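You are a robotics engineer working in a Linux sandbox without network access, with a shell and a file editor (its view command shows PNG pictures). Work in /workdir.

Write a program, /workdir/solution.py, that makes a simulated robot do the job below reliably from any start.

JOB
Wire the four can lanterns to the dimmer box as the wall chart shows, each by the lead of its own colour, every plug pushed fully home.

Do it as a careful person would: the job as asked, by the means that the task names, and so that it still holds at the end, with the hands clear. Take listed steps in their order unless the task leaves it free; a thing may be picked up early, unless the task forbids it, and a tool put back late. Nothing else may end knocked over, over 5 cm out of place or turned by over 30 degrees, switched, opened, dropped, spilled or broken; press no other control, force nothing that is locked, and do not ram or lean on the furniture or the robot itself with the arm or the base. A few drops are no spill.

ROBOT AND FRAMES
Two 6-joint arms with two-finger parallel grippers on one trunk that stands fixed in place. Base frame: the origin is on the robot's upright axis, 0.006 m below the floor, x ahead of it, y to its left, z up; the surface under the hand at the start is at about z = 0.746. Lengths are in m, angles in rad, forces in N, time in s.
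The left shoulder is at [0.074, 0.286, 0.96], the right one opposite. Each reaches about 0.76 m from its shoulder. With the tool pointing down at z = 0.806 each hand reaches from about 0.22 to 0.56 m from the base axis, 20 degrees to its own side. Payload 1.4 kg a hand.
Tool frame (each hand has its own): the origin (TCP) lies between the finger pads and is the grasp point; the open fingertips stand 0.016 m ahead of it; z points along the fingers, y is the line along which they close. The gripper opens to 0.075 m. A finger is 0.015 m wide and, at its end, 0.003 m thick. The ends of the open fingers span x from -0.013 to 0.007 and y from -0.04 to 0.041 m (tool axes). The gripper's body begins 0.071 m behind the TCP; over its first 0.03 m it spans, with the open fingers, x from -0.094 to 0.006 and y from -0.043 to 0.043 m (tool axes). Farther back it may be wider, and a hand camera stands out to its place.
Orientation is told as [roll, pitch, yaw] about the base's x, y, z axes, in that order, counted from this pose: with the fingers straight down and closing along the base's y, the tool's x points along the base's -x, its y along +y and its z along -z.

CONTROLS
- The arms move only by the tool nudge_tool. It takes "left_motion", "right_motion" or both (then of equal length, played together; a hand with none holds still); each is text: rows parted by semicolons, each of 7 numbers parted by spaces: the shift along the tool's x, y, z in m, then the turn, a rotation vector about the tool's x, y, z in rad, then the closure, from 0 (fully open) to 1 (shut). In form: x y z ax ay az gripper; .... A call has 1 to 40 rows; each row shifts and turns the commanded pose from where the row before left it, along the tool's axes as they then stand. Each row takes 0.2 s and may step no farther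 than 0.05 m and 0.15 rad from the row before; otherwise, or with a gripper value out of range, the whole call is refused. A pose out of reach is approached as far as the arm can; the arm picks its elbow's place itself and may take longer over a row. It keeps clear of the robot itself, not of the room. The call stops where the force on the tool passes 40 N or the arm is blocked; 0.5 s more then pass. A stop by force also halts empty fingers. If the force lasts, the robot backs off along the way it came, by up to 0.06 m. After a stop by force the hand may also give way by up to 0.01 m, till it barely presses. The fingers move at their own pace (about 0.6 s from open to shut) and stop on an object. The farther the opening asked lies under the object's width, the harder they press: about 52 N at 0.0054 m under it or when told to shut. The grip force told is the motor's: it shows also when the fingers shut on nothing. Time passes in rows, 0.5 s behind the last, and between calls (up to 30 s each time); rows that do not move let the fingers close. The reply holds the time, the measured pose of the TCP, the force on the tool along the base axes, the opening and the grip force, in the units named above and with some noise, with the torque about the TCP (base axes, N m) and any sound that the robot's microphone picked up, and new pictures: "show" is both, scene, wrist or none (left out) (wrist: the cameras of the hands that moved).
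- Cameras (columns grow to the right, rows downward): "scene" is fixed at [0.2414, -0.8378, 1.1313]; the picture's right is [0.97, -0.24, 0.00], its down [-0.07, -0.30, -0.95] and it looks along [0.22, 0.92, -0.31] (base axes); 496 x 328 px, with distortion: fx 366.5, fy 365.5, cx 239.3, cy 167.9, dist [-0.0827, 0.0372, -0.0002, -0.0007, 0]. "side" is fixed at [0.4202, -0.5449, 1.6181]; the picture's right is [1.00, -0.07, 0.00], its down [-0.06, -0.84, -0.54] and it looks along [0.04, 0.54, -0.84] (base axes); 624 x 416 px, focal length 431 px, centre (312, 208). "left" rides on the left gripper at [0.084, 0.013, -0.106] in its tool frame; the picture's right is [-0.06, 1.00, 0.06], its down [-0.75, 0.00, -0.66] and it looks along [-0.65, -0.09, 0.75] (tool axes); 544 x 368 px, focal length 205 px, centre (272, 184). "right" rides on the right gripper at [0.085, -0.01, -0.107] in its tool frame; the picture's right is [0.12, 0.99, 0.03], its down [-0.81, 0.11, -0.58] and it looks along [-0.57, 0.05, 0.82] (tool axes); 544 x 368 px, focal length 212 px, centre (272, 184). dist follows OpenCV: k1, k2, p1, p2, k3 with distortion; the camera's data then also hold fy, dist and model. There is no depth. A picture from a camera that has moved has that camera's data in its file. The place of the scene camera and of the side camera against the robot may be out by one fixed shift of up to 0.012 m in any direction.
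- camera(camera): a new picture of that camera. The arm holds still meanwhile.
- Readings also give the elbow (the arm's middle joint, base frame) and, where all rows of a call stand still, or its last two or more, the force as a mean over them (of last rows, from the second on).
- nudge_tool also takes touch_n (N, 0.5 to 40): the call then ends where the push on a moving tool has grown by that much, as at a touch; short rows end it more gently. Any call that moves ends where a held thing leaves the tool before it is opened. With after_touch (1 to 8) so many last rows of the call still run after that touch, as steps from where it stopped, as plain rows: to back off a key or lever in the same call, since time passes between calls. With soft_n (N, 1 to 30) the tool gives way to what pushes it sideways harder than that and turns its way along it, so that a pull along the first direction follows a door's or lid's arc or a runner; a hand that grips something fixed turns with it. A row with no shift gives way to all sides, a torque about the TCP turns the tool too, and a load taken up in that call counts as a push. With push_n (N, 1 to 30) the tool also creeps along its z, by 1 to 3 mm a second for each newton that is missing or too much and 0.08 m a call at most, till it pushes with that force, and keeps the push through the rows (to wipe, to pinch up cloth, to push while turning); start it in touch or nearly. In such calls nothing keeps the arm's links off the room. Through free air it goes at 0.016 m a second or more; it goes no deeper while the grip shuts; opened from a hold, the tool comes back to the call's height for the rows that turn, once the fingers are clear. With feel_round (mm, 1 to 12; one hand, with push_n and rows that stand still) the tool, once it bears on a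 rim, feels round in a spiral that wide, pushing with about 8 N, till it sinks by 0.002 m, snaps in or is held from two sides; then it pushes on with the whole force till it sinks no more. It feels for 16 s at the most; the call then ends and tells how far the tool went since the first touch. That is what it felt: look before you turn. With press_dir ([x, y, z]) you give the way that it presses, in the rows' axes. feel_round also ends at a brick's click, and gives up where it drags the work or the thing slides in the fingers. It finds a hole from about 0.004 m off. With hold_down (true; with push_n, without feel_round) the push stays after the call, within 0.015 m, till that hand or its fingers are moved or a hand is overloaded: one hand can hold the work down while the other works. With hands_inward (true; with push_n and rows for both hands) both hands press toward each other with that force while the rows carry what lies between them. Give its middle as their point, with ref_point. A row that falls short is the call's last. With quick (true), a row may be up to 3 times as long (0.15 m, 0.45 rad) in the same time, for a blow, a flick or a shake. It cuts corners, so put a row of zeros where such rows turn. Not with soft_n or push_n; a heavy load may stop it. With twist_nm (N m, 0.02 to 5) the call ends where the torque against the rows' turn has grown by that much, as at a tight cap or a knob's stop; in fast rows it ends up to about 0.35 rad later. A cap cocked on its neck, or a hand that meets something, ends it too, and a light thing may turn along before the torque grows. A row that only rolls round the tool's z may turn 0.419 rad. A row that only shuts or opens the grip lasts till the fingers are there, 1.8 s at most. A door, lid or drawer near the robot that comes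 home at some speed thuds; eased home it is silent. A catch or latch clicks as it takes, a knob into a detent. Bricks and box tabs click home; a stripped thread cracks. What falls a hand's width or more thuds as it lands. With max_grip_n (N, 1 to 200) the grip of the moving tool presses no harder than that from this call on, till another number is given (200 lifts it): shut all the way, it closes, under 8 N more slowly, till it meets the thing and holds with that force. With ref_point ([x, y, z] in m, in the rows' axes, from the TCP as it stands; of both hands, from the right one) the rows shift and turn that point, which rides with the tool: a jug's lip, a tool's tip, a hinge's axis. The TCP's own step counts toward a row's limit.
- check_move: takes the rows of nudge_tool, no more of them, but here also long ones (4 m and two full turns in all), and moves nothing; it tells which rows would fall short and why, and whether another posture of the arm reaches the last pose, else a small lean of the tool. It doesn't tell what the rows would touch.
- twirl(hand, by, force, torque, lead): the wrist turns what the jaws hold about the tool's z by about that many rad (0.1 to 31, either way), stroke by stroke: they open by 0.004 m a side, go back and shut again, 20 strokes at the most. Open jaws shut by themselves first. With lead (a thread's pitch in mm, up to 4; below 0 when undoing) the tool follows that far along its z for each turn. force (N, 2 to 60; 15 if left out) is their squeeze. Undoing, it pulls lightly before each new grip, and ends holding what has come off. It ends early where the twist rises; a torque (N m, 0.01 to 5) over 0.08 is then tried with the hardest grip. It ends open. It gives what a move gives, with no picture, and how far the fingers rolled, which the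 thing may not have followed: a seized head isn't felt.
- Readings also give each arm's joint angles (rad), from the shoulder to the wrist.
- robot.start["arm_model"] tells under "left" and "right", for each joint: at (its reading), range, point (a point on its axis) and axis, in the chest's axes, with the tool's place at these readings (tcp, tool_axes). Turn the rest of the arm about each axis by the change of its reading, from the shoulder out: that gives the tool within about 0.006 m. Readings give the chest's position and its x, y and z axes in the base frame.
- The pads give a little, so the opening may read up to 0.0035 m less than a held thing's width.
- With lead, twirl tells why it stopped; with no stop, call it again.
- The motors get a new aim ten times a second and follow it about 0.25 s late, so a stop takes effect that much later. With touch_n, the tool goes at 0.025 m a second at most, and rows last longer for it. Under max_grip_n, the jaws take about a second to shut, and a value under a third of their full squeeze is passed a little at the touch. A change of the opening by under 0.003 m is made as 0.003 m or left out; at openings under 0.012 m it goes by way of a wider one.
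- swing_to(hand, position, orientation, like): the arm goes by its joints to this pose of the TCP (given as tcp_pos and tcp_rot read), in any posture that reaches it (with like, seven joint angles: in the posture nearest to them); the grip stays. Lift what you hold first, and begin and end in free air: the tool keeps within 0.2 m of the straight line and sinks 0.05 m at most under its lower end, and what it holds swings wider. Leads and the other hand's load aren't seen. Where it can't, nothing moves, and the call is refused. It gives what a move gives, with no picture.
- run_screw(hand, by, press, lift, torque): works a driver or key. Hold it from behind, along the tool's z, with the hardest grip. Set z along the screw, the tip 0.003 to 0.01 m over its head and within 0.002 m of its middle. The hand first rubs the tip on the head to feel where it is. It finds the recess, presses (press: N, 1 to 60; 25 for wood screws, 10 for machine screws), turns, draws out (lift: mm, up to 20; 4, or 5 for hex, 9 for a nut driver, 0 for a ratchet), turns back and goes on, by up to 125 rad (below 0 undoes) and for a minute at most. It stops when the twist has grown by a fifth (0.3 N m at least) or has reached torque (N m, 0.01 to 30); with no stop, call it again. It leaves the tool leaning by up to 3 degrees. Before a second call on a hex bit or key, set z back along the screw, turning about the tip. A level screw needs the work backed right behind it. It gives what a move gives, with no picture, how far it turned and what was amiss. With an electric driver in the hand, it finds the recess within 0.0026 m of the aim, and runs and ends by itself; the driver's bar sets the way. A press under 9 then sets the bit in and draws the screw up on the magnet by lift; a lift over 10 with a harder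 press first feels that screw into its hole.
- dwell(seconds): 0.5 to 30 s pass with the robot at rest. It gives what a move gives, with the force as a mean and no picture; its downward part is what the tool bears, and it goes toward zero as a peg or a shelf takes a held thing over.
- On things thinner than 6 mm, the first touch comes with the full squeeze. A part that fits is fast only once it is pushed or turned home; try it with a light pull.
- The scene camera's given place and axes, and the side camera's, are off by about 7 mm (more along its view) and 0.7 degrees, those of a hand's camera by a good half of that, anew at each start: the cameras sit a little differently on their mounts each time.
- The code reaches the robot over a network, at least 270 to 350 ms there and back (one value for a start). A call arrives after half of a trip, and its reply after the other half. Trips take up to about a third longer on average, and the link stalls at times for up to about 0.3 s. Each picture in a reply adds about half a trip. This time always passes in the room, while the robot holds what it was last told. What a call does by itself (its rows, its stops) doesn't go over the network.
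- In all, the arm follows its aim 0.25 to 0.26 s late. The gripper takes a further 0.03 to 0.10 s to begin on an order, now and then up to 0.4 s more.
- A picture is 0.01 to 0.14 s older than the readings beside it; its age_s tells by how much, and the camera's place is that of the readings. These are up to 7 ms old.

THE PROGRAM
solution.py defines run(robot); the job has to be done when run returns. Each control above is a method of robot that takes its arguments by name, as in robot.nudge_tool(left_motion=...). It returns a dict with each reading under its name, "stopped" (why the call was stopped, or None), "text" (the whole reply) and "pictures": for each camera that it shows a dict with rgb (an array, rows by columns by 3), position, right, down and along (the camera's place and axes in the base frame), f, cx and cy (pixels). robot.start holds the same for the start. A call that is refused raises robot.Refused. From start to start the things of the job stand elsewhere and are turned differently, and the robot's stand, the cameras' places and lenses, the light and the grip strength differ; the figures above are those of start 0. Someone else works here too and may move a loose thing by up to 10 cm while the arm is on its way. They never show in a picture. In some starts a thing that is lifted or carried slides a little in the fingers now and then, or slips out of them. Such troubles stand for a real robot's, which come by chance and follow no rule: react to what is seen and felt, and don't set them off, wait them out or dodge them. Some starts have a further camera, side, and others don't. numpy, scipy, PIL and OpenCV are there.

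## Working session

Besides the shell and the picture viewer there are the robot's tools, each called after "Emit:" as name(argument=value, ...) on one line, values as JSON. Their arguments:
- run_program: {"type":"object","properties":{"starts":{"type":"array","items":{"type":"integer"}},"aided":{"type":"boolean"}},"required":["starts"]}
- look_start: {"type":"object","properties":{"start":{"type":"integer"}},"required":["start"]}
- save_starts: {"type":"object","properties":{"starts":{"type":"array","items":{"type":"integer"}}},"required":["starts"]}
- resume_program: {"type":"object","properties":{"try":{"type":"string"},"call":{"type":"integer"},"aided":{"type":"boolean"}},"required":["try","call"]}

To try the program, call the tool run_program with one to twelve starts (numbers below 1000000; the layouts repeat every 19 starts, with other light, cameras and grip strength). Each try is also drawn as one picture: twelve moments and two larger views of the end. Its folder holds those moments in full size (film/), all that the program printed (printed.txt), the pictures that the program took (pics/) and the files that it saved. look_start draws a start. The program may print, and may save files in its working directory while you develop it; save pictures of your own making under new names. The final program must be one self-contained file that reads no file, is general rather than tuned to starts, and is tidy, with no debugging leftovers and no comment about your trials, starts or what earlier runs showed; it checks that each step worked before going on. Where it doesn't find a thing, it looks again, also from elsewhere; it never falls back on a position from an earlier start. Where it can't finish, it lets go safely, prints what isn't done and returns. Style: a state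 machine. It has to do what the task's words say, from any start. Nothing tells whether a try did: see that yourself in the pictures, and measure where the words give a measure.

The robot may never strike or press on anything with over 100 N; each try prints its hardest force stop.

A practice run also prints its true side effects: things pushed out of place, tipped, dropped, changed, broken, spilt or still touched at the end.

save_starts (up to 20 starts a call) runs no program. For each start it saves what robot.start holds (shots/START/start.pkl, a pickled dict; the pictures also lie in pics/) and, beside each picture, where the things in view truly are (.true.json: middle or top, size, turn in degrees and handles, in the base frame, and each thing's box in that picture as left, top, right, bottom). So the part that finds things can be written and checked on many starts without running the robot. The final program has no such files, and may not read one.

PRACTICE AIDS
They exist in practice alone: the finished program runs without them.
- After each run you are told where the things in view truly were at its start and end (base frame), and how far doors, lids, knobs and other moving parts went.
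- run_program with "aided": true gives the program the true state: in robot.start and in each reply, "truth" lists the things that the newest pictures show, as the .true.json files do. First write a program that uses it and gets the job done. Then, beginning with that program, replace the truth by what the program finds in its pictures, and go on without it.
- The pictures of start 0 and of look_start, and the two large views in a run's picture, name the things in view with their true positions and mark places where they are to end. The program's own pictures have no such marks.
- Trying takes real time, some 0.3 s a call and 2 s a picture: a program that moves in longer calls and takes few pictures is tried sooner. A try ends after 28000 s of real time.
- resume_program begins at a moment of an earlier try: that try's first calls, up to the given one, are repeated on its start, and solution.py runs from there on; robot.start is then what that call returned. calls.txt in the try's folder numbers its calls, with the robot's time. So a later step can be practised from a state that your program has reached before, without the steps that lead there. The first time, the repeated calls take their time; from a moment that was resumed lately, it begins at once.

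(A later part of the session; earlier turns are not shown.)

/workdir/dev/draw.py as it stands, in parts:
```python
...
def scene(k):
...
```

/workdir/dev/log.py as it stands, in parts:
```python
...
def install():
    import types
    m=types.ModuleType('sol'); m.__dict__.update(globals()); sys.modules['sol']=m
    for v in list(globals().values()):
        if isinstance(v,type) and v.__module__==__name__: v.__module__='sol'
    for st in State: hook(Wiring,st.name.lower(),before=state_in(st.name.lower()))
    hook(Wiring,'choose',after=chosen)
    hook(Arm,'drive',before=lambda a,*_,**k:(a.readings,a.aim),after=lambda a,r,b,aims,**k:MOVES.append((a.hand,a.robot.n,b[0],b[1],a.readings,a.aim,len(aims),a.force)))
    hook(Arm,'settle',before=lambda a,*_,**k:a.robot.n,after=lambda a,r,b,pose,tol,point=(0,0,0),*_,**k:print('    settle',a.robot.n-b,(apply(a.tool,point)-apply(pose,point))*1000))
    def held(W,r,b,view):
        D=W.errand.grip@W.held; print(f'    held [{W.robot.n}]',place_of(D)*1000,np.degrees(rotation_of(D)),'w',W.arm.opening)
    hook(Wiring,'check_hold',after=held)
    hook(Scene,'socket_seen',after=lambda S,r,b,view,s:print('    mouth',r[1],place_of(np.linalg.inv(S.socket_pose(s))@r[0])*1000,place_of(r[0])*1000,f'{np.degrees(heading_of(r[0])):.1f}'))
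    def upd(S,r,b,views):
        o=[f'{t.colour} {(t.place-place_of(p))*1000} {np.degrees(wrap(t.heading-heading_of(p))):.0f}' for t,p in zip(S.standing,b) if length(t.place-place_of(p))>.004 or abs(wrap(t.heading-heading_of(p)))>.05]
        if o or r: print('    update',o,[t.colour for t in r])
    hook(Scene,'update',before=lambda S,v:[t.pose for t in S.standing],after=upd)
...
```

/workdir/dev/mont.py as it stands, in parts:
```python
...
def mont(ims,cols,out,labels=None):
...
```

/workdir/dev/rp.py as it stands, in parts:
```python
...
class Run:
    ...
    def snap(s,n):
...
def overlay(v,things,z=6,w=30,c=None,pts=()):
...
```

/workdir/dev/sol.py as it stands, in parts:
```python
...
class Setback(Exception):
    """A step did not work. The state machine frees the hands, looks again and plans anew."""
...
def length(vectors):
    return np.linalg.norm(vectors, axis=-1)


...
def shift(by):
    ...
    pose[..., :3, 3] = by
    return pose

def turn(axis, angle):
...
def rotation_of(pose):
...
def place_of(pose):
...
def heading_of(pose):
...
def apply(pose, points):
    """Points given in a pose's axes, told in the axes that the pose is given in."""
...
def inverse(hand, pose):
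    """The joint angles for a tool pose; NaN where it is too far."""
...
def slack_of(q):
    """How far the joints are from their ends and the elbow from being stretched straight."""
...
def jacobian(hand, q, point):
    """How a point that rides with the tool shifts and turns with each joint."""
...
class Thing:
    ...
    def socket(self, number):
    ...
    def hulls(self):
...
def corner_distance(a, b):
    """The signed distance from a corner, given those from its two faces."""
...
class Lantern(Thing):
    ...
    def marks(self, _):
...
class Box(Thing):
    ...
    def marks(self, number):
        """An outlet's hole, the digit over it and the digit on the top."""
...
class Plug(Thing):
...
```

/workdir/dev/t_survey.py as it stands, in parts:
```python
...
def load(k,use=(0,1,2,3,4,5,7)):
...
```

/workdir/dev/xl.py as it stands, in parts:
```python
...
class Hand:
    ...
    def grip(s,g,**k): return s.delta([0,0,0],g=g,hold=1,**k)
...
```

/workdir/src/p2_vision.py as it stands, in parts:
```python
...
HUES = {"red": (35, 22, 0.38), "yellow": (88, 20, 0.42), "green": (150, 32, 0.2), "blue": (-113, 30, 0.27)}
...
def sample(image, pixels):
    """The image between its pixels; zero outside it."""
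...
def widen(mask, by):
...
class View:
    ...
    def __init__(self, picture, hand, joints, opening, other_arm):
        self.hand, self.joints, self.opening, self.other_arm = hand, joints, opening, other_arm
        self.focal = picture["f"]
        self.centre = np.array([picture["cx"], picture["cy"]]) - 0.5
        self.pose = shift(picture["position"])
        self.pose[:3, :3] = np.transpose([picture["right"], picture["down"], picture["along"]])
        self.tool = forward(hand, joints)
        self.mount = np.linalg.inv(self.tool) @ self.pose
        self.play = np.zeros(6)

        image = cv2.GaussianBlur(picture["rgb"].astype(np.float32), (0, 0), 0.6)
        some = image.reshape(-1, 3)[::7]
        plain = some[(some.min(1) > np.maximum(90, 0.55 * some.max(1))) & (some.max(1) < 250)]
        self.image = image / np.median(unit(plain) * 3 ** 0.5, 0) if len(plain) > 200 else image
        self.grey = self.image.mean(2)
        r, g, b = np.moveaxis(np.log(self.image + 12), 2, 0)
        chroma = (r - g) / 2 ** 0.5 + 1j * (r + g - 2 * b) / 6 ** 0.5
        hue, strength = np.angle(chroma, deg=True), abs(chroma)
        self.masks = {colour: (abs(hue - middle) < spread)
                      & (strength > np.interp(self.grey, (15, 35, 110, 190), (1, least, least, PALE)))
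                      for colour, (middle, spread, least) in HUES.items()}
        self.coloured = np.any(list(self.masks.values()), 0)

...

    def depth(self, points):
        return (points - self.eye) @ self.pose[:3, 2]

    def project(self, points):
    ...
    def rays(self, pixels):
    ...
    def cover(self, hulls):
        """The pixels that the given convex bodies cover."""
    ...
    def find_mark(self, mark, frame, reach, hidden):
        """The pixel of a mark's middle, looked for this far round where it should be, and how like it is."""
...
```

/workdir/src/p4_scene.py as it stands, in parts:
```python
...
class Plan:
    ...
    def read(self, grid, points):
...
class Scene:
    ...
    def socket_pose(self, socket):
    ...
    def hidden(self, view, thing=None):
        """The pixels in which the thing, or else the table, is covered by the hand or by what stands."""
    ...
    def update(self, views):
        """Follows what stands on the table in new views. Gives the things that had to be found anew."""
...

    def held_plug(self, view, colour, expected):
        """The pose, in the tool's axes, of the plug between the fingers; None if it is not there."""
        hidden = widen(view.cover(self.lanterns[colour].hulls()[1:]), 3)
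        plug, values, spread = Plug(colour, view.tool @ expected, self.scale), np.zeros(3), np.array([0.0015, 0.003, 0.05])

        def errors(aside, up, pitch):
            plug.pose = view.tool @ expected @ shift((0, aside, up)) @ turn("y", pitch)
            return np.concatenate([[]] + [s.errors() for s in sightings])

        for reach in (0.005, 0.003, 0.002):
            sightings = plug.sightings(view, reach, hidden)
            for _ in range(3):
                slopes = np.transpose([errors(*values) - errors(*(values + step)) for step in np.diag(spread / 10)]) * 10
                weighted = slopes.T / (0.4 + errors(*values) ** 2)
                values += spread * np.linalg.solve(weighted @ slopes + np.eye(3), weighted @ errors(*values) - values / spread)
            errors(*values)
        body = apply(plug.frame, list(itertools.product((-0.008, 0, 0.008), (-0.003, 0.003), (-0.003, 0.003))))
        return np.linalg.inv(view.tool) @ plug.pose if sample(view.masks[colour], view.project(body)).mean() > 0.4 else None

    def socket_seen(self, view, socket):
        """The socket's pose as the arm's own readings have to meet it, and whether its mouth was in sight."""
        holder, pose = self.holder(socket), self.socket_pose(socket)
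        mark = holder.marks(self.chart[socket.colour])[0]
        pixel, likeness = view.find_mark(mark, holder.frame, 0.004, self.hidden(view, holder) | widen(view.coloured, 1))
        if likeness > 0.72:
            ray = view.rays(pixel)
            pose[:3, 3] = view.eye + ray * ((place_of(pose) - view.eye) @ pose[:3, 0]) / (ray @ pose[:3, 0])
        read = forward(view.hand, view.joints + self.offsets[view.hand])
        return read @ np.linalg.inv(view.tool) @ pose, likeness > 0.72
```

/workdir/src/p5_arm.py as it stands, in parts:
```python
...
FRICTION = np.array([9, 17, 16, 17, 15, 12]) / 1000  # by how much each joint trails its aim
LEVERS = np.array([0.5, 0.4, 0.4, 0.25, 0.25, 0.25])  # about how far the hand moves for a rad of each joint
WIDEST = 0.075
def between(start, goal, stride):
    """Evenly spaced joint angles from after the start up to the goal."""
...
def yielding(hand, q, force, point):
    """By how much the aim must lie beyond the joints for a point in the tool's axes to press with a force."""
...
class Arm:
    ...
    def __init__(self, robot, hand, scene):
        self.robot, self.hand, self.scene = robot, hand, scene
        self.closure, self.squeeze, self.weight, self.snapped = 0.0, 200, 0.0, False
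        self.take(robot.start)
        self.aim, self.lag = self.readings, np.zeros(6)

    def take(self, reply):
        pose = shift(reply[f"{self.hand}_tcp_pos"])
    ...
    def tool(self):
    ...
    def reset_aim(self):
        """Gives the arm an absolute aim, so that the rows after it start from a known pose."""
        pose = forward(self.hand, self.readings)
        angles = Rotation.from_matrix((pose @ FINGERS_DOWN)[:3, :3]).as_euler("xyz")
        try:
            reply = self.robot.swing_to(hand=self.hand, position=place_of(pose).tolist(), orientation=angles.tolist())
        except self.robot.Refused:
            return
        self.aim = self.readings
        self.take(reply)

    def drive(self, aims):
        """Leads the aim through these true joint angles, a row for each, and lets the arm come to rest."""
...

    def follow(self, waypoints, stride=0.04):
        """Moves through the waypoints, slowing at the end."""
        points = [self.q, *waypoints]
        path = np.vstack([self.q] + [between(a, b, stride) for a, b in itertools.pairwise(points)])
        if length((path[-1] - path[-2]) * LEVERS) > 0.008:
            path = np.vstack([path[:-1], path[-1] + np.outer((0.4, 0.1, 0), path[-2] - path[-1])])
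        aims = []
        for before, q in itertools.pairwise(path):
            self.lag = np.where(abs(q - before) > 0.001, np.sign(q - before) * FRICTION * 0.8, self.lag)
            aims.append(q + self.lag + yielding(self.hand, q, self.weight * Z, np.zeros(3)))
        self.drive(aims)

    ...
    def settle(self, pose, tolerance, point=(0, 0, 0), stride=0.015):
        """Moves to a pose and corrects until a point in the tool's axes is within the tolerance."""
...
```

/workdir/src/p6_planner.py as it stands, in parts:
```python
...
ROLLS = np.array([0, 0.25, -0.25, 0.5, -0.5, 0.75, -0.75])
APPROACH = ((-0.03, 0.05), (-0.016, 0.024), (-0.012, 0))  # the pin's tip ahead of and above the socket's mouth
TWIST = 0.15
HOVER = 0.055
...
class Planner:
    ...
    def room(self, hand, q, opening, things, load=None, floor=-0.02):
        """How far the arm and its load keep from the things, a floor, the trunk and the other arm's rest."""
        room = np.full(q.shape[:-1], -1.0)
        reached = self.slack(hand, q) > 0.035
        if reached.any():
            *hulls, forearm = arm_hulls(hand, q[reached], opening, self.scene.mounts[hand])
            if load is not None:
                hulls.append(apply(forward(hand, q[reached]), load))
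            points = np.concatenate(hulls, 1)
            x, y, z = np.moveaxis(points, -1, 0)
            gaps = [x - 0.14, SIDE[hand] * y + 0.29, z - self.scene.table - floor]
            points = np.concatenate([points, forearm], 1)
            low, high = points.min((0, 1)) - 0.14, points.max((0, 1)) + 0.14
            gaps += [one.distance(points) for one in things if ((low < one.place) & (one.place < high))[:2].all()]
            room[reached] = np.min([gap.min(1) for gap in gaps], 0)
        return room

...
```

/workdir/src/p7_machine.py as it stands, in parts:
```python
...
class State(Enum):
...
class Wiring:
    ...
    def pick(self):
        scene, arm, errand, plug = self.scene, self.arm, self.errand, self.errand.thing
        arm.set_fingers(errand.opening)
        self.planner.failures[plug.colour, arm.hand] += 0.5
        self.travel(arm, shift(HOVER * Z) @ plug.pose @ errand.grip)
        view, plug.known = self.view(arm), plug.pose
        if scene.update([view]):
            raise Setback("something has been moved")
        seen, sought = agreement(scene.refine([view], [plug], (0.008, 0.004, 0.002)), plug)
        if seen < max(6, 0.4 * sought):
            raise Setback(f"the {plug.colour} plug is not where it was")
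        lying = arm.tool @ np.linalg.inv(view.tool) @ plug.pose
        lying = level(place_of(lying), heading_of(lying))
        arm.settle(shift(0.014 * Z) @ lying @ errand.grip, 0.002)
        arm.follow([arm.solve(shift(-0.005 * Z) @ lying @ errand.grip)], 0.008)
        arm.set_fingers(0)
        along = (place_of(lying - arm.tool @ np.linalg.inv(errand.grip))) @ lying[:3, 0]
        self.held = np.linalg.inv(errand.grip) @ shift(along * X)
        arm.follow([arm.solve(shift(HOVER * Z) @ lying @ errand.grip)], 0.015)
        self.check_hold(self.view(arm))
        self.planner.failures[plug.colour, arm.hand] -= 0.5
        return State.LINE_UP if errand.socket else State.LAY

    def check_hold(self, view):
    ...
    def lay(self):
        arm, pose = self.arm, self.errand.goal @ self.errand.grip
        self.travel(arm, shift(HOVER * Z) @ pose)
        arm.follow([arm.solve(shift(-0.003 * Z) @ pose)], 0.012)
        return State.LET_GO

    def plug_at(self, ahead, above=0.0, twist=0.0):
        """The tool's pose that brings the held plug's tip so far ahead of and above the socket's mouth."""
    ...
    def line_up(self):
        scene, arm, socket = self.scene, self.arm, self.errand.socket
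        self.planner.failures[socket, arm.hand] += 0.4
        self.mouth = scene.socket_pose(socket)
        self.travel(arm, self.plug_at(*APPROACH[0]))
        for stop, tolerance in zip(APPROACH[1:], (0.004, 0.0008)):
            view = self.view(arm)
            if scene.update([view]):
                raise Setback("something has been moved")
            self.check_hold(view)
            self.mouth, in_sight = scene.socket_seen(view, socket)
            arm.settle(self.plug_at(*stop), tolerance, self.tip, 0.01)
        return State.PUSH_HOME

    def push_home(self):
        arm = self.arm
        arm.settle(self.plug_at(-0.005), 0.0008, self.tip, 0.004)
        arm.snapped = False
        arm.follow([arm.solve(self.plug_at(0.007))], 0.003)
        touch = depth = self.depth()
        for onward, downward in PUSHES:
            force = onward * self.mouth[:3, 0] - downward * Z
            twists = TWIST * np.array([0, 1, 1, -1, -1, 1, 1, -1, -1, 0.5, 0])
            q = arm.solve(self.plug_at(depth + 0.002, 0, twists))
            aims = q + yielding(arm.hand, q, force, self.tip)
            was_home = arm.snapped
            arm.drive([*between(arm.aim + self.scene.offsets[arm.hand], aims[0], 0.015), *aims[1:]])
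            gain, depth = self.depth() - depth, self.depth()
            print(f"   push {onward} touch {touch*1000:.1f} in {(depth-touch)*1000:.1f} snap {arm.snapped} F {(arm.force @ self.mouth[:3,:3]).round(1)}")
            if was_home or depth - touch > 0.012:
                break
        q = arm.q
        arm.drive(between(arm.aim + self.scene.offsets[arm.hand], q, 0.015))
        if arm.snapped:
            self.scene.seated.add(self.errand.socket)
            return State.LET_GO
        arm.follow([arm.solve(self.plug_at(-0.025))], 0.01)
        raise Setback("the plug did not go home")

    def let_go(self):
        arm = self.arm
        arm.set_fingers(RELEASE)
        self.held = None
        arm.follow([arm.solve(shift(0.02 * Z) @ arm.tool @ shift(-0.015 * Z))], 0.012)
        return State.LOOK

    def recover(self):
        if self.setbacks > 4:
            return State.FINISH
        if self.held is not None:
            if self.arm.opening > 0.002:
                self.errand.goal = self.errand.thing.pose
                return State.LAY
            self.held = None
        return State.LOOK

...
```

View /workdir/view/a.png

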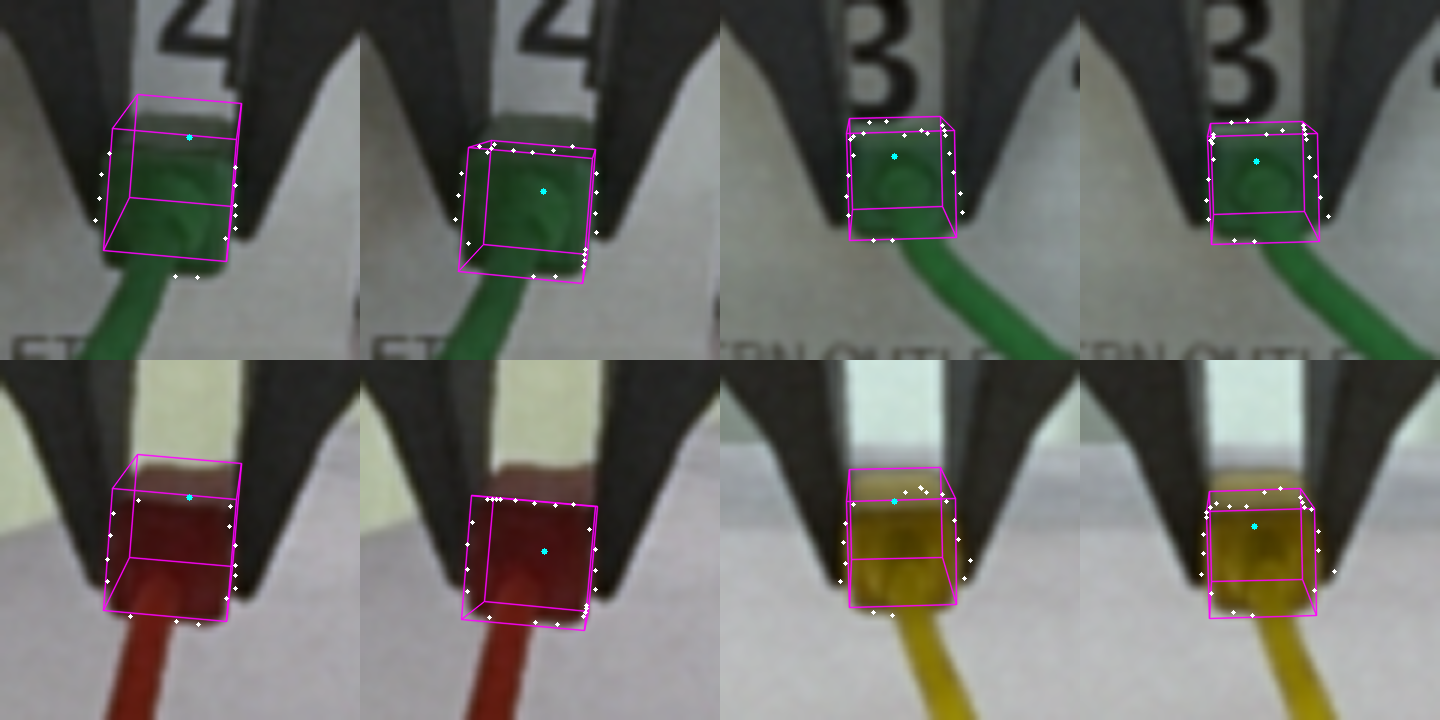

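```bash
cd /workdir/dev; cat > t_mv.py <<'EOF'
import pickle,sys,glob,numpy as np
np.set_printoptions(linewidth=200,formatter={'float':lambda x:'%6.1f'%x})
M=pickle.load(open(glob.glob('/workdir/runs/'+sys.argv[1])[0]+'/moves.pkl','rb'))
for h,n,r0,a0,r1,a1,k,F in M:
    if any(int(a)<=n<=int(b) for a,b in zip(sys.argv[2::2],sys.argv[3::2])): print(h[0],n,'%2d'%k,'moved',np.clip((r1-r0)*1000,-999,999),'lag',(a1-r1)*1000,'F',F)
EOF
python3 t_mv.py 024_start9 46 70 97 110 138 152
```

```text
r 46 29 moved [ 999.0  932.6 -538.6 -456.9  829.9  999.0] lag [  -8.4   18.8   -6.7  -12.4    7.2  -10.8] F [  -6.2   -6.2    0.5]
r 48  7 moved [ -20.9   38.9   89.6 -173.9  -10.4  -34.7] lag [  -7.2   18.2   21.0  -18.4  -15.3   -9.9] F [  -0.9    0.0    1.9]
r 49  1 moved [  -0.6    1.1   14.5  -14.0   -4.8   -2.2] lag [  -6.7   21.8   14.7   -9.2  -13.8   -7.7] F [   0.3    0.7    2.0]
r 50  3 moved [  -0.4   21.6    6.6  -28.6   -0.1   -0.6] lag [  -6.2   33.7   14.7  -20.5  -13.7   -7.1] F [  -0.6    1.0    4.6]
r 51  1 moved [  -0.2    2.8   -3.8   -2.1    1.4   -1.0] lag [  -6.0   30.9   18.5  -18.4  -15.1   -6.1] F [  -2.9   -1.3    4.6]
r 52  6 moved [  -1.3  -66.6  -51.3  152.2   -0.7   -3.8] lag [  -4.7  -37.9   -8.1    8.9  -14.4   -2.4] F [   1.0    0.7   -2.0]
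r 54 31 moved [-209.4 -712.3  999.0 -999.0 -283.6 -890.4] lag [  -4.6  -23.7   16.3  -18.4   -7.0   -9.3] F [   3.5    4.2   -1.5]
r 56  8 moved [ -12.1  112.9  -37.2  -70.5   20.2   22.3] lag [  -4.8   13.4   -9.8  -20.8   17.5   12.0] F [  -2.9   -1.3    2.1]
r 58  7 moved [  -2.7   95.5    2.2  -98.8    2.8   -0.3] lag [  -4.5   13.4   15.7  -21.0   16.5    8.2] F [   0.2    1.1    1.9]
r 59  1 moved [   4.2   -0.3    3.1  -11.0    4.3   -6.5] lag [   2.6   13.7   15.5  -17.5   16.6   -2.2] F [  -0.6   -0.2    2.8]
r 60  1 moved [  -2.8    2.8    1.0    3.4    4.3    3.0] lag [  -1.0   10.9   14.5   15.8   12.4    4.2] F [   0.1   -0.8    1.7]
r 61  1 moved [   1.8   -1.6   -2.5    2.3   -1.1    0.3] lag [   0.4  -10.9  -11.8   13.5  -14.2    6.2] F [  -2.2   -1.5   -1.2]
r 62  4 moved [ -15.5   13.3  -24.1    2.8  -14.0  -15.7] lag [  -5.0   12.1  -11.2   16.7  -10.3   -2.0] F [  -4.4   -0.6    1.5]
r 63  1 moved [   4.0   -1.5    0.2    6.8    3.5    2.5] lag [   2.7  -10.9   11.5   11.0    7.5    6.9] F [   0.5    0.6   -1.0]
r 64  1 moved [  -2.9    0.4   -0.3   -0.3   -0.9    3.0] lag [  -1.4  -11.3   13.3  -15.3   -7.6    8.9] F [   0.9    1.0   -1.4]
r 65  1 moved [   2.1   -0.5   -0.1   -4.8   -1.0    0.1] lag [   0.2  -10.8   15.1  -16.1   -7.4   10.9] F [   2.1    2.0   -0.8]
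r 66  1 moved [  -2.7    0.1    2.6   -2.4   -1.8   -0.3] lag [   1.4  -10.9   14.3  -13.7   -5.6   13.1] F [   0.9    1.3   -0.8]
r 67  8 moved [ -21.4   26.0  -46.5    8.8  -17.1  -19.7] lag [  -5.3   10.0   -8.9   18.2   -8.1   -4.0] F [  -2.6   -1.3    1.9]
r 68 12 moved [ -20.9   28.1  -13.0    2.1    1.9   -2.2] lag [  -0.9  -26.9  -17.8  -54.5   27.2    3.0] F [  -3.6   -0.5   -0.9]
r 69 11 moved [ -10.6   13.7  -17.4   16.4   -1.4   -7.5] lag [  -4.3  -27.6  -19.4  -78.3   29.9    5.5] F [  -3.9    0.1   -1.8]
r 70 11 moved [ -17.3    9.1  -22.8  -25.5   18.6   -1.4] lag [   0.5  -25.3  -12.4  -61.0   13.8    3.2] F [  -3.5   -0.5   -1.2]
l 97 11 moved [ 177.3   55.7 -248.4   38.9  -96.3  126.8] lag [   5.9   23.2   -6.9   -0.5  -10.8   10.8] F [  -1.8    3.3    0.5]
l 99  7 moved [ -14.7   74.7  -22.7  -71.3   -3.9   -0.9] lag [  -6.7   25.4  -21.5  -13.4   -5.0    8.4] F [  -4.3    6.3    0.6]
l 101  7 moved [ -23.0   70.5  -24.6  -58.6  -14.4  -22.0] lag [  -6.6   26.0  -20.3  -15.6  -12.1  -12.2] F [  -4.2    5.7    1.2]
l 102  1 moved [  -0.2   12.9   -5.5   -3.6    0.1   -4.9] lag [  -6.4   25.6  -22.4  -14.1  -12.2   -9.9] F [  -5.1    5.8    1.8]
l 103  1 moved [   4.7    2.5  -11.7    9.0    0.0    4.9] lag [   1.9   23.1  -12.7    5.2  -12.2    6.3] F [  -4.7    6.1    1.2]
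l 104  1 moved [  -3.3   -2.9    6.2   -2.0   -1.8   -3.9] lag [  -2.3  -20.8   14.9  -10.2  -10.4   -4.4] F [   2.6   -4.0   -1.7]
l 105  4 moved [ -12.2    1.3   -7.9   -1.0  -10.4  -11.4] lag [  -6.5   27.9  -32.1   19.2   -7.4   -6.3] F [  -5.1    5.5    1.9]
l 106  1 moved [   0.4   17.0  -31.2   14.3    1.8    2.8] lag [  -6.9   25.2  -20.2   10.5    9.5    6.2] F [  -4.3    6.1    0.8]
l 107  1 moved [  -1.3   -1.6   22.4   -6.2    0.5   -0.8] lag [  -5.6  -23.8    7.6  -11.9   11.8    6.9] F [   3.4   -5.8   -1.2]
l 108  1 moved [   4.6   -0.6   -4.5    0.3    1.3    1.0] lag [   2.1  -24.3  -12.9  -14.7   12.8    7.2] F [   0.0    1.3   -2.4]
l 109  1 moved [  -3.5    0.3   -3.1   -1.0    0.5   -1.1] lag [  -1.4  -24.6  -16.0  -16.5   13.4    8.3] F [  -0.1    0.9   -0.6]
l 110 10 moved [ -10.4   11.5  -47.8   43.3  -18.0  -18.7] lag [ -14.6   30.0  -24.1  -11.9   -6.0   -5.0] F [  -7.3    6.8    1.7]
r 138 20 moved [ 234.4  190.7 -338.5 -287.5  999.0  999.0] lag [   7.2   24.5  -20.7  -15.9   18.1   14.7] F [  -2.3   -5.4    1.0]
r 140  7 moved [ -13.1   86.2  -57.5  -39.9  -17.0  -13.4] lag [  -7.6   24.1  -16.4  -30.1  -11.3  -13.7] F [  -3.9   -5.3    1.4]
r 142  6 moved [  -7.6   66.7  -28.5  -32.8   -0.2   -0.3] lag [  -8.6   23.7  -17.1  -21.0  -12.9   -9.4] F [  -3.6   -5.2    2.0]
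r 143  1 moved [  -0.7   10.4   -1.6   -6.9   -1.0    0.2] lag [  -9.4   23.4  -19.9  -21.6  -12.8   -9.6] F [  -2.5   -4.4    1.9]
r 144  1 moved [   0.5    1.1   -5.3   -3.0    1.6   -0.3] lag [  -9.9   22.3  -17.3  -18.6  -14.4   -9.3] F [  -3.7   -4.7    2.7]
r 145  1 moved [  -1.8   -3.9   10.3    7.8   -3.6   -0.6] lag [  -9.4  -17.6    7.8   11.4  -12.3   -8.7] F [   0.9    3.8   -1.7]
r 146  1 moved [  -0.6    1.9   -0.7   -0.9    0.9    1.5] lag [  -8.7   16.4  -14.1  -14.7   12.3    7.2] F [  -3.6   -4.9    1.1]
r 147  6 moved [  -6.9   12.2  -48.7   26.4    2.4    0.3] lag [  -7.8   23.3  -14.2    3.2    5.2    2.9] F [  -3.4   -6.0    1.1]
r 148  1 moved [   6.4   13.3   -5.8   -0.7    0.7   -0.5] lag [   2.7   19.6   -9.8  -12.5  -11.3   -7.1] F [  -2.8   -5.6    1.9]
r 149  1 moved [  -3.5   -3.2    3.1   -1.7   -2.1   -0.9] lag [  -3.2  -18.1   10.1  -20.5  -15.8  -10.7] F [   1.1    2.0   -1.1]
r 150  1 moved [  -1.4    0.9    0.3   -6.1   -9.7   -1.4] lag [  -2.7  -19.0   11.0  -22.3  -10.6  -12.8] F [   1.6    3.5   -1.8]
r 151  1 moved [   0.4   -0.9    0.0   -3.1    6.0   -2.7] lag [  -3.1  -19.4   12.0  -21.0    8.7  -12.3] F [   0.7    1.3   -1.8]
r 152 12 moved [  -4.5   28.3  -70.4   44.7    0.8  -11.1] lag [  -8.6   23.2  -19.2    7.3    0.1   -7.8] F [  -3.4   -7.1    2.2]
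```

```bash
cd /workdir && python3 - <<'EOF'
s=open('src/p2_vision.py').read()
s=s.replace('''        chroma = (r - g) / 2 ** 0.5 + 1j * (r + g - 2 * b) / 6 ** 0.5
        hue, strength = np.angle(chroma, deg=True), abs(chroma)
''','''        self.chroma = (r - g) / 2 ** 0.5 + 1j * (r + g - 2 * b) / 6 ** 0.5
        hue, strength = np.angle(self.chroma, deg=True), abs(self.chroma)
''')
s=s.replace('''    def depth(self, points):''','''    def tinge(self, colour):
        return (self.chroma * np.exp(-1j * np.radians(HUES[colour][0]))).real

    def depth(self, points):''')
open('src/p2_vision.py','w').write(s)

s=open('src/p4_scene.py').read()
a=s.index('    def held_plug'); b=s.index('    def socket_seen')
s=s[:a]+'''    def held_plug(self, view, colour, expected):
        """The held plug's pose in the tool's axes, by its outline's top and bottom; None if it is not there."""
        frame = view.tool @ expected
        eye = apply(np.linalg.inv(frame), view.eye)
        heights = np.arange(-0.03, 0.03, 0.0002)
        rises, pitches = np.mgrid[-0.008:0.008:0.0002, -0.4:0.4:0.01]
        poses = shift(rises[..., None] * Z) @ turn("y", pitches)
        corners = apply(poses, list(itertools.product((-1, 1), [0], (-1, 1))) * Plug.HALF * self.scale) - eye
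        outline = eye[2] - eye[0] * corners[..., 2] / corners[..., 0]
        score = -0.4 * np.log1p((pitches / 0.05) ** 2) - 0.2 * np.log1p((rises / 0.002) ** 2)
        can = view.cover(self.lanterns[colour].hulls()[1:])
        for side, edge, half, share in ((1, outline.max(-1), 0.003, 50), (-1, outline.min(-1), 0.005, 75)):
            columns = np.linspace(-half, half, 11) + side * Plug.HALF[0] * eye[1] / abs(eye[0])
            pixels = view.project(apply(frame, heights[:, None, None] * Z + columns[:, None] * Y))
            light = np.log(sample(view.image, pixels) + 12)
            tinge = np.tanh(sample(view.tinge(colour), pixels).clip(0) / 0.15)
            sharp = length(np.roll(light, 2, 0) - np.roll(light, -2, 0))
            ending = np.roll(tinge, 9 * side, 0) - np.roll(tinge, -9 * side, 0)
            evidence = sharp / (ndimage.maximum_filter(sharp, (13, 1)) + 0.06) * (0.8 + 1.2 * ending) * (1 - sample(can, pixels))
            score += np.interp(edge, heights, np.percentile(evidence, share, axis=1))
        held = expected @ poses.reshape(-1, 4, 4)[score.argmax()]
        back = apply(view.tool @ held, list(itertools.product([-0.012], (-0.003, 0, 0.003), (-0.003, 0, 0.003))))
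        return held if sample(view.masks[colour], view.project(back)).mean() > 0.4 else None

    def socket_seen(self, view, socket, before):
        """The shift of a socket's mouth from where its holder's model has it; the one before if it is covered."""
        holder, pose = self.holder(socket), self.socket_pose(socket)
        mark = holder.marks(self.chart[socket.colour])[0]
        pixel, likeness = view.find_mark(mark, holder.frame, 0.003, self.hidden(view, holder) | widen(view.coloured, 1))
        if likeness < 0.72:
            return before
        ray = view.rays(pixel)
        return view.eye + ray * ((place_of(pose) - view.eye) @ pose[:3, 0]) / (ray @ pose[:3, 0]) - place_of(pose)
'''
open('src/p4_scene.py','w').write(s)

s=open('src/p5_arm.py').read()
s=s.replace('''        self.aim, self.lag = self.readings, np.zeros(6)

    def take''','''        self.aim, self.friction = self.readings, FRICTION

    def take''')
s=s.replace("                self.aim, self.lag = self.readings, np.zeros(6)\n","                self.aim = self.readings\n")
a=s.index('    def follow(')
s=s[:a]+'''    def lag(self):
        """By how much the joints trail their aim, apart from what the load takes."""
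        return self.aim - self.readings - yielding(self.hand, self.q, self.weight * Z, np.zeros(3))

    def follow(self, waypoints, stride=0.04, free=True):
        """Moves through the waypoints, slowing at the end. A move through free air measures the friction."""
        points = [self.q, *waypoints]
        path = np.vstack([self.q] + [between(a, b, stride) for a, b in itertools.pairwise(points)])
        if length((path[-1] - path[-2]) * LEVERS) > 0.008:
            path = np.vstack([path[:-1], path[-1] + np.outer((0.3, 0), path[-2] - path[-1])])
        aims, lag = [], self.lag().clip(-1.2 * self.friction, 1.2 * self.friction)
        for before, q in itertools.pairwise(path):
            turning = abs(q - before) > 0.002 / len(path)
            lag = np.where(turning, np.sign(q - before) * self.friction, lag)
            aims.append(q + lag + yielding(self.hand, q, self.weight * Z, np.zeros(3)))
        self.drive(aims)
        slid = free & turning & (abs(self.q - points[0]) > 0.008)
        self.friction = np.where(slid, (self.lag() * np.sign(lag)).clip(0.4 * FRICTION, 1.7 * FRICTION), self.friction)

    def solve(self, pose):
        q = inverse(self.hand, pose)
        if slack_of(q - self.scene.offsets[self.hand]).min() < 0.01:
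            raise Setback(f"the {self.hand} arm does not reach that far")
        return q

    def move(self, pose, stride=0.015, free=True):
        self.follow([self.solve(pose)], stride, free)

    def trim(self, point, target, ways):
        """Brings a point in the tool's axes to a target along two ways, by the wrist, whose play counts least."""
        for _ in range(3):
            error = ways @ (target - apply(self.tool, point))
            if length(error) < 0.0007:
                break
            slopes = ways @ jacobian(self.hand, self.q, target)[3:5, :3].T
            step = np.linalg.solve(slopes.T @ slopes + 0.0004 * np.eye(2), slopes.T @ error)
            self.follow([self.q + np.r_[0, 0, 0, step.clip(-0.025, 0.025), 0]])

    def set_fingers(self, opening, squeeze=200):
        self.closure, self.squeeze = 1 - opening / WIDEST, squeeze
        self.drive([self.aim + self.scene.offsets[self.hand]])
'''
open('src/p5_arm.py','w').write(s)

s=open('src/p6_planner.py').read()
s=s.replace("APPROACH = ((-0.03, 0.05), (-0.016, 0.024), (-0.012, 0))","APPROACH = ((-0.03, 0.048), (-0.02, 0.02), (-0.015, 0), (-0.007, 0))")
s=s.replace("q[3:5]","q[-3:-1]")
s=s.replace("gaps = [x - 0.14, ","gaps = [corner_distance(x - 0.14, z - 1.0), ")
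open('src/p6_planner.py','w').write(s)

s=open('src/p7_machine.py').read()
s=s.replace('''        arm.settle(shift(0.014 * Z) @ lying @ errand.grip, 0.002)
        arm.follow([arm.solve(shift(-0.005 * Z) @ lying @ errand.grip)], 0.008)
''','''        arm.move(shift(0.016 * Z) @ lying @ errand.grip, 0.02)
        arm.move(shift(-0.004 * Z) @ lying @ errand.grip, 0.01, free=False)
''')
s=s.replace('''        along = (place_of(lying - arm.tool @ np.linalg.inv(errand.grip))) @ lying[:3, 0]
        self.held = np.linalg.inv(errand.grip) @ shift(along * X)
        arm.follow([arm.solve(shift(HOVER * Z) @ lying @ errand.grip)], 0.015)
''','''        off = errand.grip @ np.linalg.inv(arm.tool) @ lying
        self.held = np.linalg.inv(errand.grip) @ shift(place_of(off) * X) @ turn("y", rotation_of(off)[1])
        arm.move(shift(HOVER * Z) @ lying @ errand.grip, 0.02)
''')
s=s.replace("arm.follow([arm.solve(shift(-0.003 * Z) @ pose)], 0.012)","arm.move(shift(-0.003 * Z) @ pose, free=False)")
a=s.index('        for stop, tolerance in zip(APPROACH'); b=s.index('        touch = depth')
s=s[:a]+'''        off = np.zeros(3)
        for stops in (APPROACH[1:2], APPROACH[2:], ()):
            view = self.view(arm)
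            if scene.update([view]):
                raise Setback("something has been moved")
            self.check_hold(view)
            off = scene.socket_seen(view, socket, off)
            self.mouth = arm.tool @ np.linalg.inv(view.tool) @ shift(off) @ scene.socket_pose(socket)
            print("    mouth", off * 1000, place_of(self.mouth) * 1000, np.degrees(heading_of(self.mouth)).round(1), "tip", apply(np.linalg.inv(self.mouth) @ arm.tool, self.tip) * 1000)
            for stop in stops:
                arm.move(self.plug_at(*stop))
        arm.trim(self.tip, place_of(self.mouth), self.mouth[:3, 1:3].T)
        return State.PUSH_HOME

    def push_home(self):
        arm = self.arm
        print("    tip", apply(np.linalg.inv(self.mouth) @ arm.tool, self.tip) * 1000)
        arm.snapped = False
        arm.move(self.plug_at(0.008), 0.008, free=False)
        print("    tip", apply(np.linalg.inv(self.mouth) @ arm.tool, self.tip) * 1000)
'''+s[b:]
s=s.replace("snap {arm.snapped} F","tip {apply(np.linalg.inv(self.mouth) @ arm.tool, self.tip) * 1000} snap {arm.snapped} F")
s=s.replace("arm.follow([arm.solve(self.plug_at(-0.025))], 0.01)","arm.move(self.plug_at(-0.025))").replace("arm.follow([arm.solve(shift(0.02 * Z) @ arm.tool @ shift(-0.015 * Z))], 0.012)","arm.move(shift(0.02 * Z) @ arm.tool @ shift(-0.015 * Z))")
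s=s.replace("self.setbacks > 4","self.setbacks > 2")
open('src/p7_machine.py','w').write(s)
s=open('dev/log.py').read()
s='\n'.join(l for l in s.split('\n') if "'settle'" not in l and "'socket_seen'" not in l)
open('dev/log.py','w').write(s)
EOF
python3 dev/build.py log.py; cd dev; cat > t1.py <<'EOF'
from rp import *
R=Run('024_start9'); ims=[]
for n in (53,57,96,100,137,141,180,182,185,224,226,228):
    D=R.snap(n); S=D['scene']; v=R.view(n,S); e=D['errand']
    H=S.held_plug(v,e.thing.colour,np.linalg.inv(e.grip)); d=e.grip@H; print(n,place_of(d)*1000,np.degrees(rotation_of(d)))
    p=Plug(e.thing.colour,v.tool@H,S.scale); ims.append(overlay(v,[p],z=5,w=24))
mont(ims,6,'/workdir/view/a.png')
EOF
python3 t1.py
```

```text
1444 lines
53 [ 0.   0.  -1.6] [0.  0.6 0. ]
57 [ 0.   0.  -1.6] [0. 0. 0.]
96 [-0.  0.  0.] [0.  0.6 0. ]
100 [-0.  0.  0.] [ 0.  -0.6  0. ]
137 [ 0.   0.  -0.6] [0.  1.7 0. ]
141 [ 0.   0.  -0.4] [0. 0. 0.]
180 [ 0.   0.  -3.6] [0. 0. 0.]
182 [ 0.   0.  -3.2] [ 0.  -3.4  0. ]
185 [-0.   0.  -3.4] [ 0.  -1.7  0. ]
224 [ 0.  0. -0.] [ 0.  -0.6  0. ]
226 [ 0.   0.  -1.2] [0. 0. 0.]
228 [ 0.   0.  -0.6] [0.  0.6 0. ]
```

View /workdir/view/a.png

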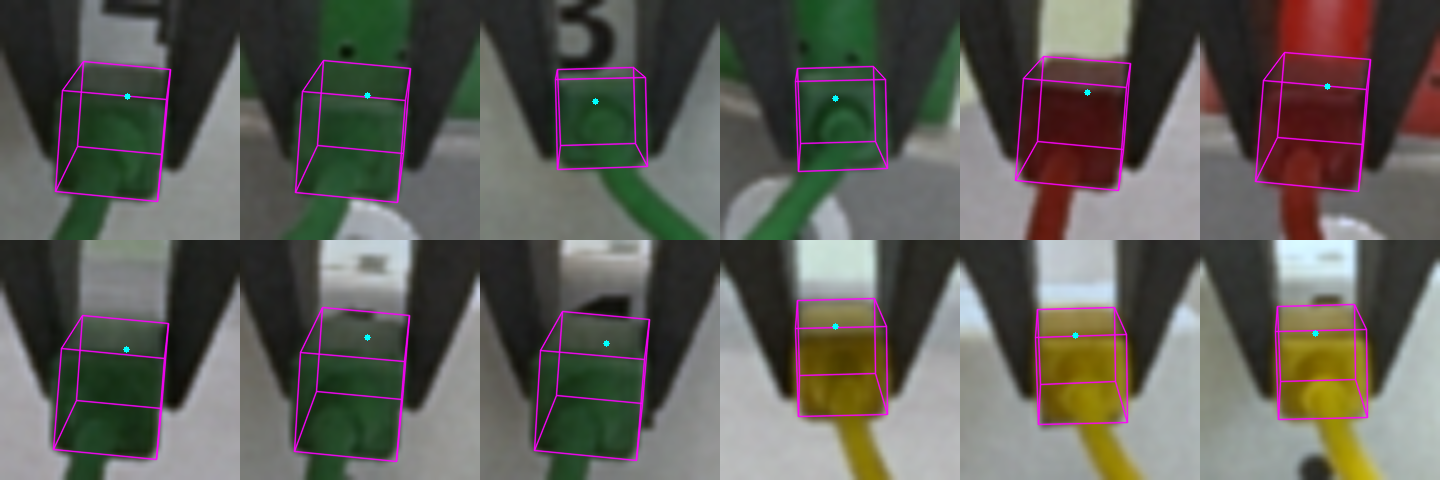

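Emit:
run_program(starts=[9,13,15,14])

```text
start 9: the program ran to its end; ended at 581 s after 245 calls; force stops 0; side effects: yellow lead b is still touched; picture: runs/025_start9/film.png
truly, at the start (base frame, m): green lead middle [0.397, 0.18, 0.739]; green plug middle [0.349, 0.398, 0.743], turned -66.0 degrees; green plug middle [0.489, -0.016, 0.743], turned -105.0 degrees; red lead middle [0.37, -0.127, 0.74]; red plug middle [0.291, 0.089, 0.743], turned -49.0 degrees; red plug middle [0.435, -0.347, 0.743], turned 136.0 degrees; blue lead middle [0.318, 0.064, 0.74]; blue plug middle [0.277, 0.279, 0.743], turned -72.0 degrees; blue plug middle [0.272, -0.154, 0.743], turned -136.0 degrees; yellow lead middle [0.372, -0.021, 0.741]; yellow plug middle [0.419, 0.182, 0.743], turned -151.0 degrees; yellow plug middle [0.361, -0.243, 0.743], turned -91.0 degrees; red can lantern middle [0.458, 0.257, 0.82], turned -53.0 degrees; yellow can lantern middle [0.581, 0.171, 0.82], turned -110.0 degrees; dimmer box middle [0.571, 0.003, 0.775], turned -98.0 degrees; blue can lantern middle [0.568, -0.294, 0.82], turned -82.0 degrees
truly, at the end (base frame, m): green lead middle [0.365, -0.016, 0.754]; green plug middle [0.451, 0.12, 0.775], turned -85.0 degrees; green plug middle [0.484, -0.15, 0.775], turned 109.0 degrees; red lead middle [0.331, 0.107, 0.754]; red plug middle [0.415, 0.225, 0.775], turned -5.0 degrees; red plug middle [0.457, 0.084, 0.775], turned -179.0 degrees; blue lead middle [0.304, 0.061, 0.74]; blue plug middle [0.277, 0.28, 0.743], turned -109.0 degrees; blue plug middle [0.269, -0.164, 0.743], turned 169.0 degrees; yellow lead middle [0.353, 0.038, 0.749]; yellow plug middle [0.42, 0.203, 0.743], turned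 -28.0 degrees; yellow plug middle [0.46, 0.009, 0.774], turned 153.0 degrees; dimmer box middle [0.519, 0.07, 0.775], turned -86.0 degrees; green can lantern middle [0.538, -0.156, 0.82], turned -96.0 degrees; yellow can lantern middle [0.583, 0.198, 0.82], turned -124.0 degrees; red can lantern middle [0.458, 0.258, 0.82], turned -53.0 degrees
seated 3 errands 5 setbacks 3

start 13: the program ran to its end; ended at 535 s after 235 calls; force stops 0; side effects: none; picture: runs/025_start13/film.png
truly, at the start (base frame, m): green lead middle [0.335, 0.11, 0.746]; green plug middle [0.367, 0.317, 0.748], turned -12.0 degrees; green plug middle [0.31, -0.085, 0.748], turned -101.0 degrees; red lead middle [0.379, -0.015, 0.745]; red plug middle [0.309, 0.186, 0.748], turned -33.0 degrees; red plug middle [0.328, -0.226, 0.748], turned -99.0 degrees; blue lead middle [0.396, -0.034, 0.746]; blue plug middle [0.405, 0.187, 0.748], turned -143.0 degrees; blue plug middle [0.433, -0.246, 0.748], turned -51.0 degrees; yellow lead middle [0.399, -0.136, 0.744]; yellow plug middle [0.436, 0.092, 0.748], turned -142.0 degrees; yellow plug middle [0.362, -0.363, 0.748], turned -105.0 degrees; green can lantern middle [0.51, -0.187, 0.829], turned -116.0 degrees; blue can lantern middle [0.528, -0.387, 0.829], turned -121.0 degrees; yellow can lantern middle [0.556, 0.116, 0.829], turned -89.0 degrees; red can lantern middle [0.51, 0.295, 0.829], turned -33.0 degrees
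truly, at the end (base frame, m): green lead middle [0.328, 0.131, 0.746]; green plug middle [0.369, 0.317, 0.748], turned 2.0 degrees; green plug middle [0.3, -0.049, 0.748], turned -101.0 degrees; red lead middle [0.38, -0.016, 0.745]; red plug middle [0.308, 0.186, 0.749], turned -37.0 degrees; red plug middle [0.327, -0.226, 0.748], turned -85.0 degrees; blue lead middle [0.441, -0.172, 0.758]; blue plug middle [0.562, -0.054, 0.781], turned 8.0 degrees; blue plug middle [0.483, -0.359, 0.782], turned -177.0 degrees; yellow lead middle [0.414, 0.011, 0.759]; yellow plug middle [0.503, 0.116, 0.781], turned 41.0 degrees; yellow plug middle [0.549, -0.089, 0.781], turned 140.0 degrees; green can lantern middle [0.51, -0.187, 0.829], turned -116.0 degrees; yellow can lantern middle [0.56, 0.117, 0.829], turned -89.0 degrees; red can lantern middle [0.51, 0.295, 0.829], turned -33.0 degrees; dimmer box middle [0.629, -0.059, 0.782], turned -111.0 degrees
seated 4 errands 8 setbacks 3

start 15: the program ran to its end; ended at 336 s after 140 calls; force stops 0; side effects: yellow lead b is still touched; picture: runs/025_start15/film.png
truly, at the start (base frame, m): green lead middle [0.23, 0.078, 0.733]; green plug middle [0.217, 0.263, 0.736], turned 19.0 degrees; green plug middle [0.248, -0.118, 0.736], turned -106.0 degrees; red lead middle [0.311, -0.035, 0.734]; red plug middle [0.311, 0.193, 0.736], turned 144.0 degrees; red plug middle [0.324, -0.258, 0.736], turned 136.0 degrees; blue lead middle [0.341, -0.033, 0.735]; blue plug middle [0.397, 0.173, 0.736], turned -97.0 degrees; blue plug middle [0.254, -0.214, 0.737], turned -166.0 degrees; yellow lead middle [0.367, -0.043, 0.733]; yellow plug middle [0.426, 0.15, 0.736], turned -77.0 degrees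; yellow plug middle [0.418, -0.259, 0.736], turned -62.0 degrees; yellow can lantern middle [0.552, 0.093, 0.813], turned -111.0 degrees; dimmer box middle [0.497, -0.057, 0.768], turned -99.0 degrees; blue can lantern middle [0.43, -0.351, 0.813], turned -90.0 degrees; red can lantern middle [0.535, 0.247, 0.813], turned -85.0 degrees
truly, at the end (base frame, m): green lead middle [0.23, 0.078, 0.733]; green plug middle [0.217, 0.263, 0.736], turned 19.0 degrees; green plug middle [0.248, -0.118, 0.736], turned -77.0 degrees; red lead middle [0.273, -0.031, 0.734]; red plug middle [0.308, 0.187, 0.736], turned 165.0 degrees; red plug middle [0.317, -0.247, 0.736], turned 38.0 degrees; blue lead middle [0.301, -0.016, 0.733]; blue plug middle [0.4, 0.184, 0.736], turned -118.0 degrees; blue plug middle [0.258, -0.239, 0.736], turned -25.0 degrees; yellow lead middle [0.34, 0.048, 0.744]; yellow plug middle [0.5, 0.113, 0.768], turned 14.0 degrees; yellow plug middle [0.381, -0.082, 0.765], turned 117.0 degrees; dimmer box middle [0.491, -0.058, 0.768], turned -106.0 degrees; green can lantern middle [0.52, -0.23, 0.813], turned -99.0 degrees; yellow can lantern middle [0.551, 0.093, 0.813], turned -111.0 degrees; blue can lantern middle [0.43, -0.351, 0.813], turned -90.0 degrees
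seated 1 errands 3 setbacks 3

start 14: the program ran to its end; ended at 379 s after 165 calls; force stops 0; side effects: none; picture: runs/025_start14/film.png
truly, at the start (base frame, m): green lead middle [0.239, -0.019, 0.744]; green plug middle [0.257, 0.198, 0.748], turned -139.0 degrees; green plug middle [0.288, -0.228, 0.748], turned -46.0 degrees; red lead middle [0.377, -0.225, 0.744]; red plug middle [0.423, -0.001, 0.748], turned -98.0 degrees; red plug middle [0.311, -0.441, 0.748], turned -74.0 degrees; blue lead middle [0.371, -0.035, 0.744]; blue plug middle [0.321, 0.174, 0.748], turned -101.0 degrees; blue plug middle [0.34, -0.247, 0.748], turned -136.0 degrees; yellow lead middle [0.407, -0.13, 0.744]; yellow plug middle [0.419, 0.1, 0.748], turned -77.0 degrees; yellow plug middle [0.396, -0.36, 0.748], turned 108.0 degrees; green can lantern middle [0.552, -0.281, 0.828], turned -120.0 degrees; red can lantern middle [0.474, 0.215, 0.828], turned -74.0 degrees; dimmer box middle [0.543, -0.083, 0.781], turned -48.0 degrees; blue can lantern middle [0.539, -0.405, 0.828], turned -105.0 degrees
truly, at the end (base frame, m): green lead middle [0.285, -0.131, 0.751]; green plug middle [0.458, -0.084, 0.781], turned -74.0 degrees; green plug middle [0.29, -0.245, 0.748], turned 21.0 degrees; red lead middle [0.383, -0.226, 0.745]; red plug middle [0.425, 0.0, 0.748], turned -7.0 degrees; red plug middle [0.311, -0.442, 0.748], turned 175.0 degrees; blue lead middle [0.371, -0.035, 0.744]; blue plug middle [0.321, 0.174, 0.748], turned -100.0 degrees; blue plug middle [0.34, -0.248, 0.748], turned -136.0 degrees; yellow lead middle [0.353, -0.081, 0.745]; yellow plug middle [0.417, 0.119, 0.748], turned -134.0 degrees; yellow plug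 middle [0.406, -0.292, 0.748], turned 76.0 degrees; green can lantern middle [0.552, -0.281, 0.828], turned -120.0 degrees; dimmer box middle [0.544, -0.083, 0.781], turned -48.0 degrees; blue can lantern middle [0.539, -0.405, 0.828], turned -105.0 degrees; red can lantern middle [0.474, 0.215, 0.828], turned -74.0 degrees
seated 1 errands 4 setbacks 3
```

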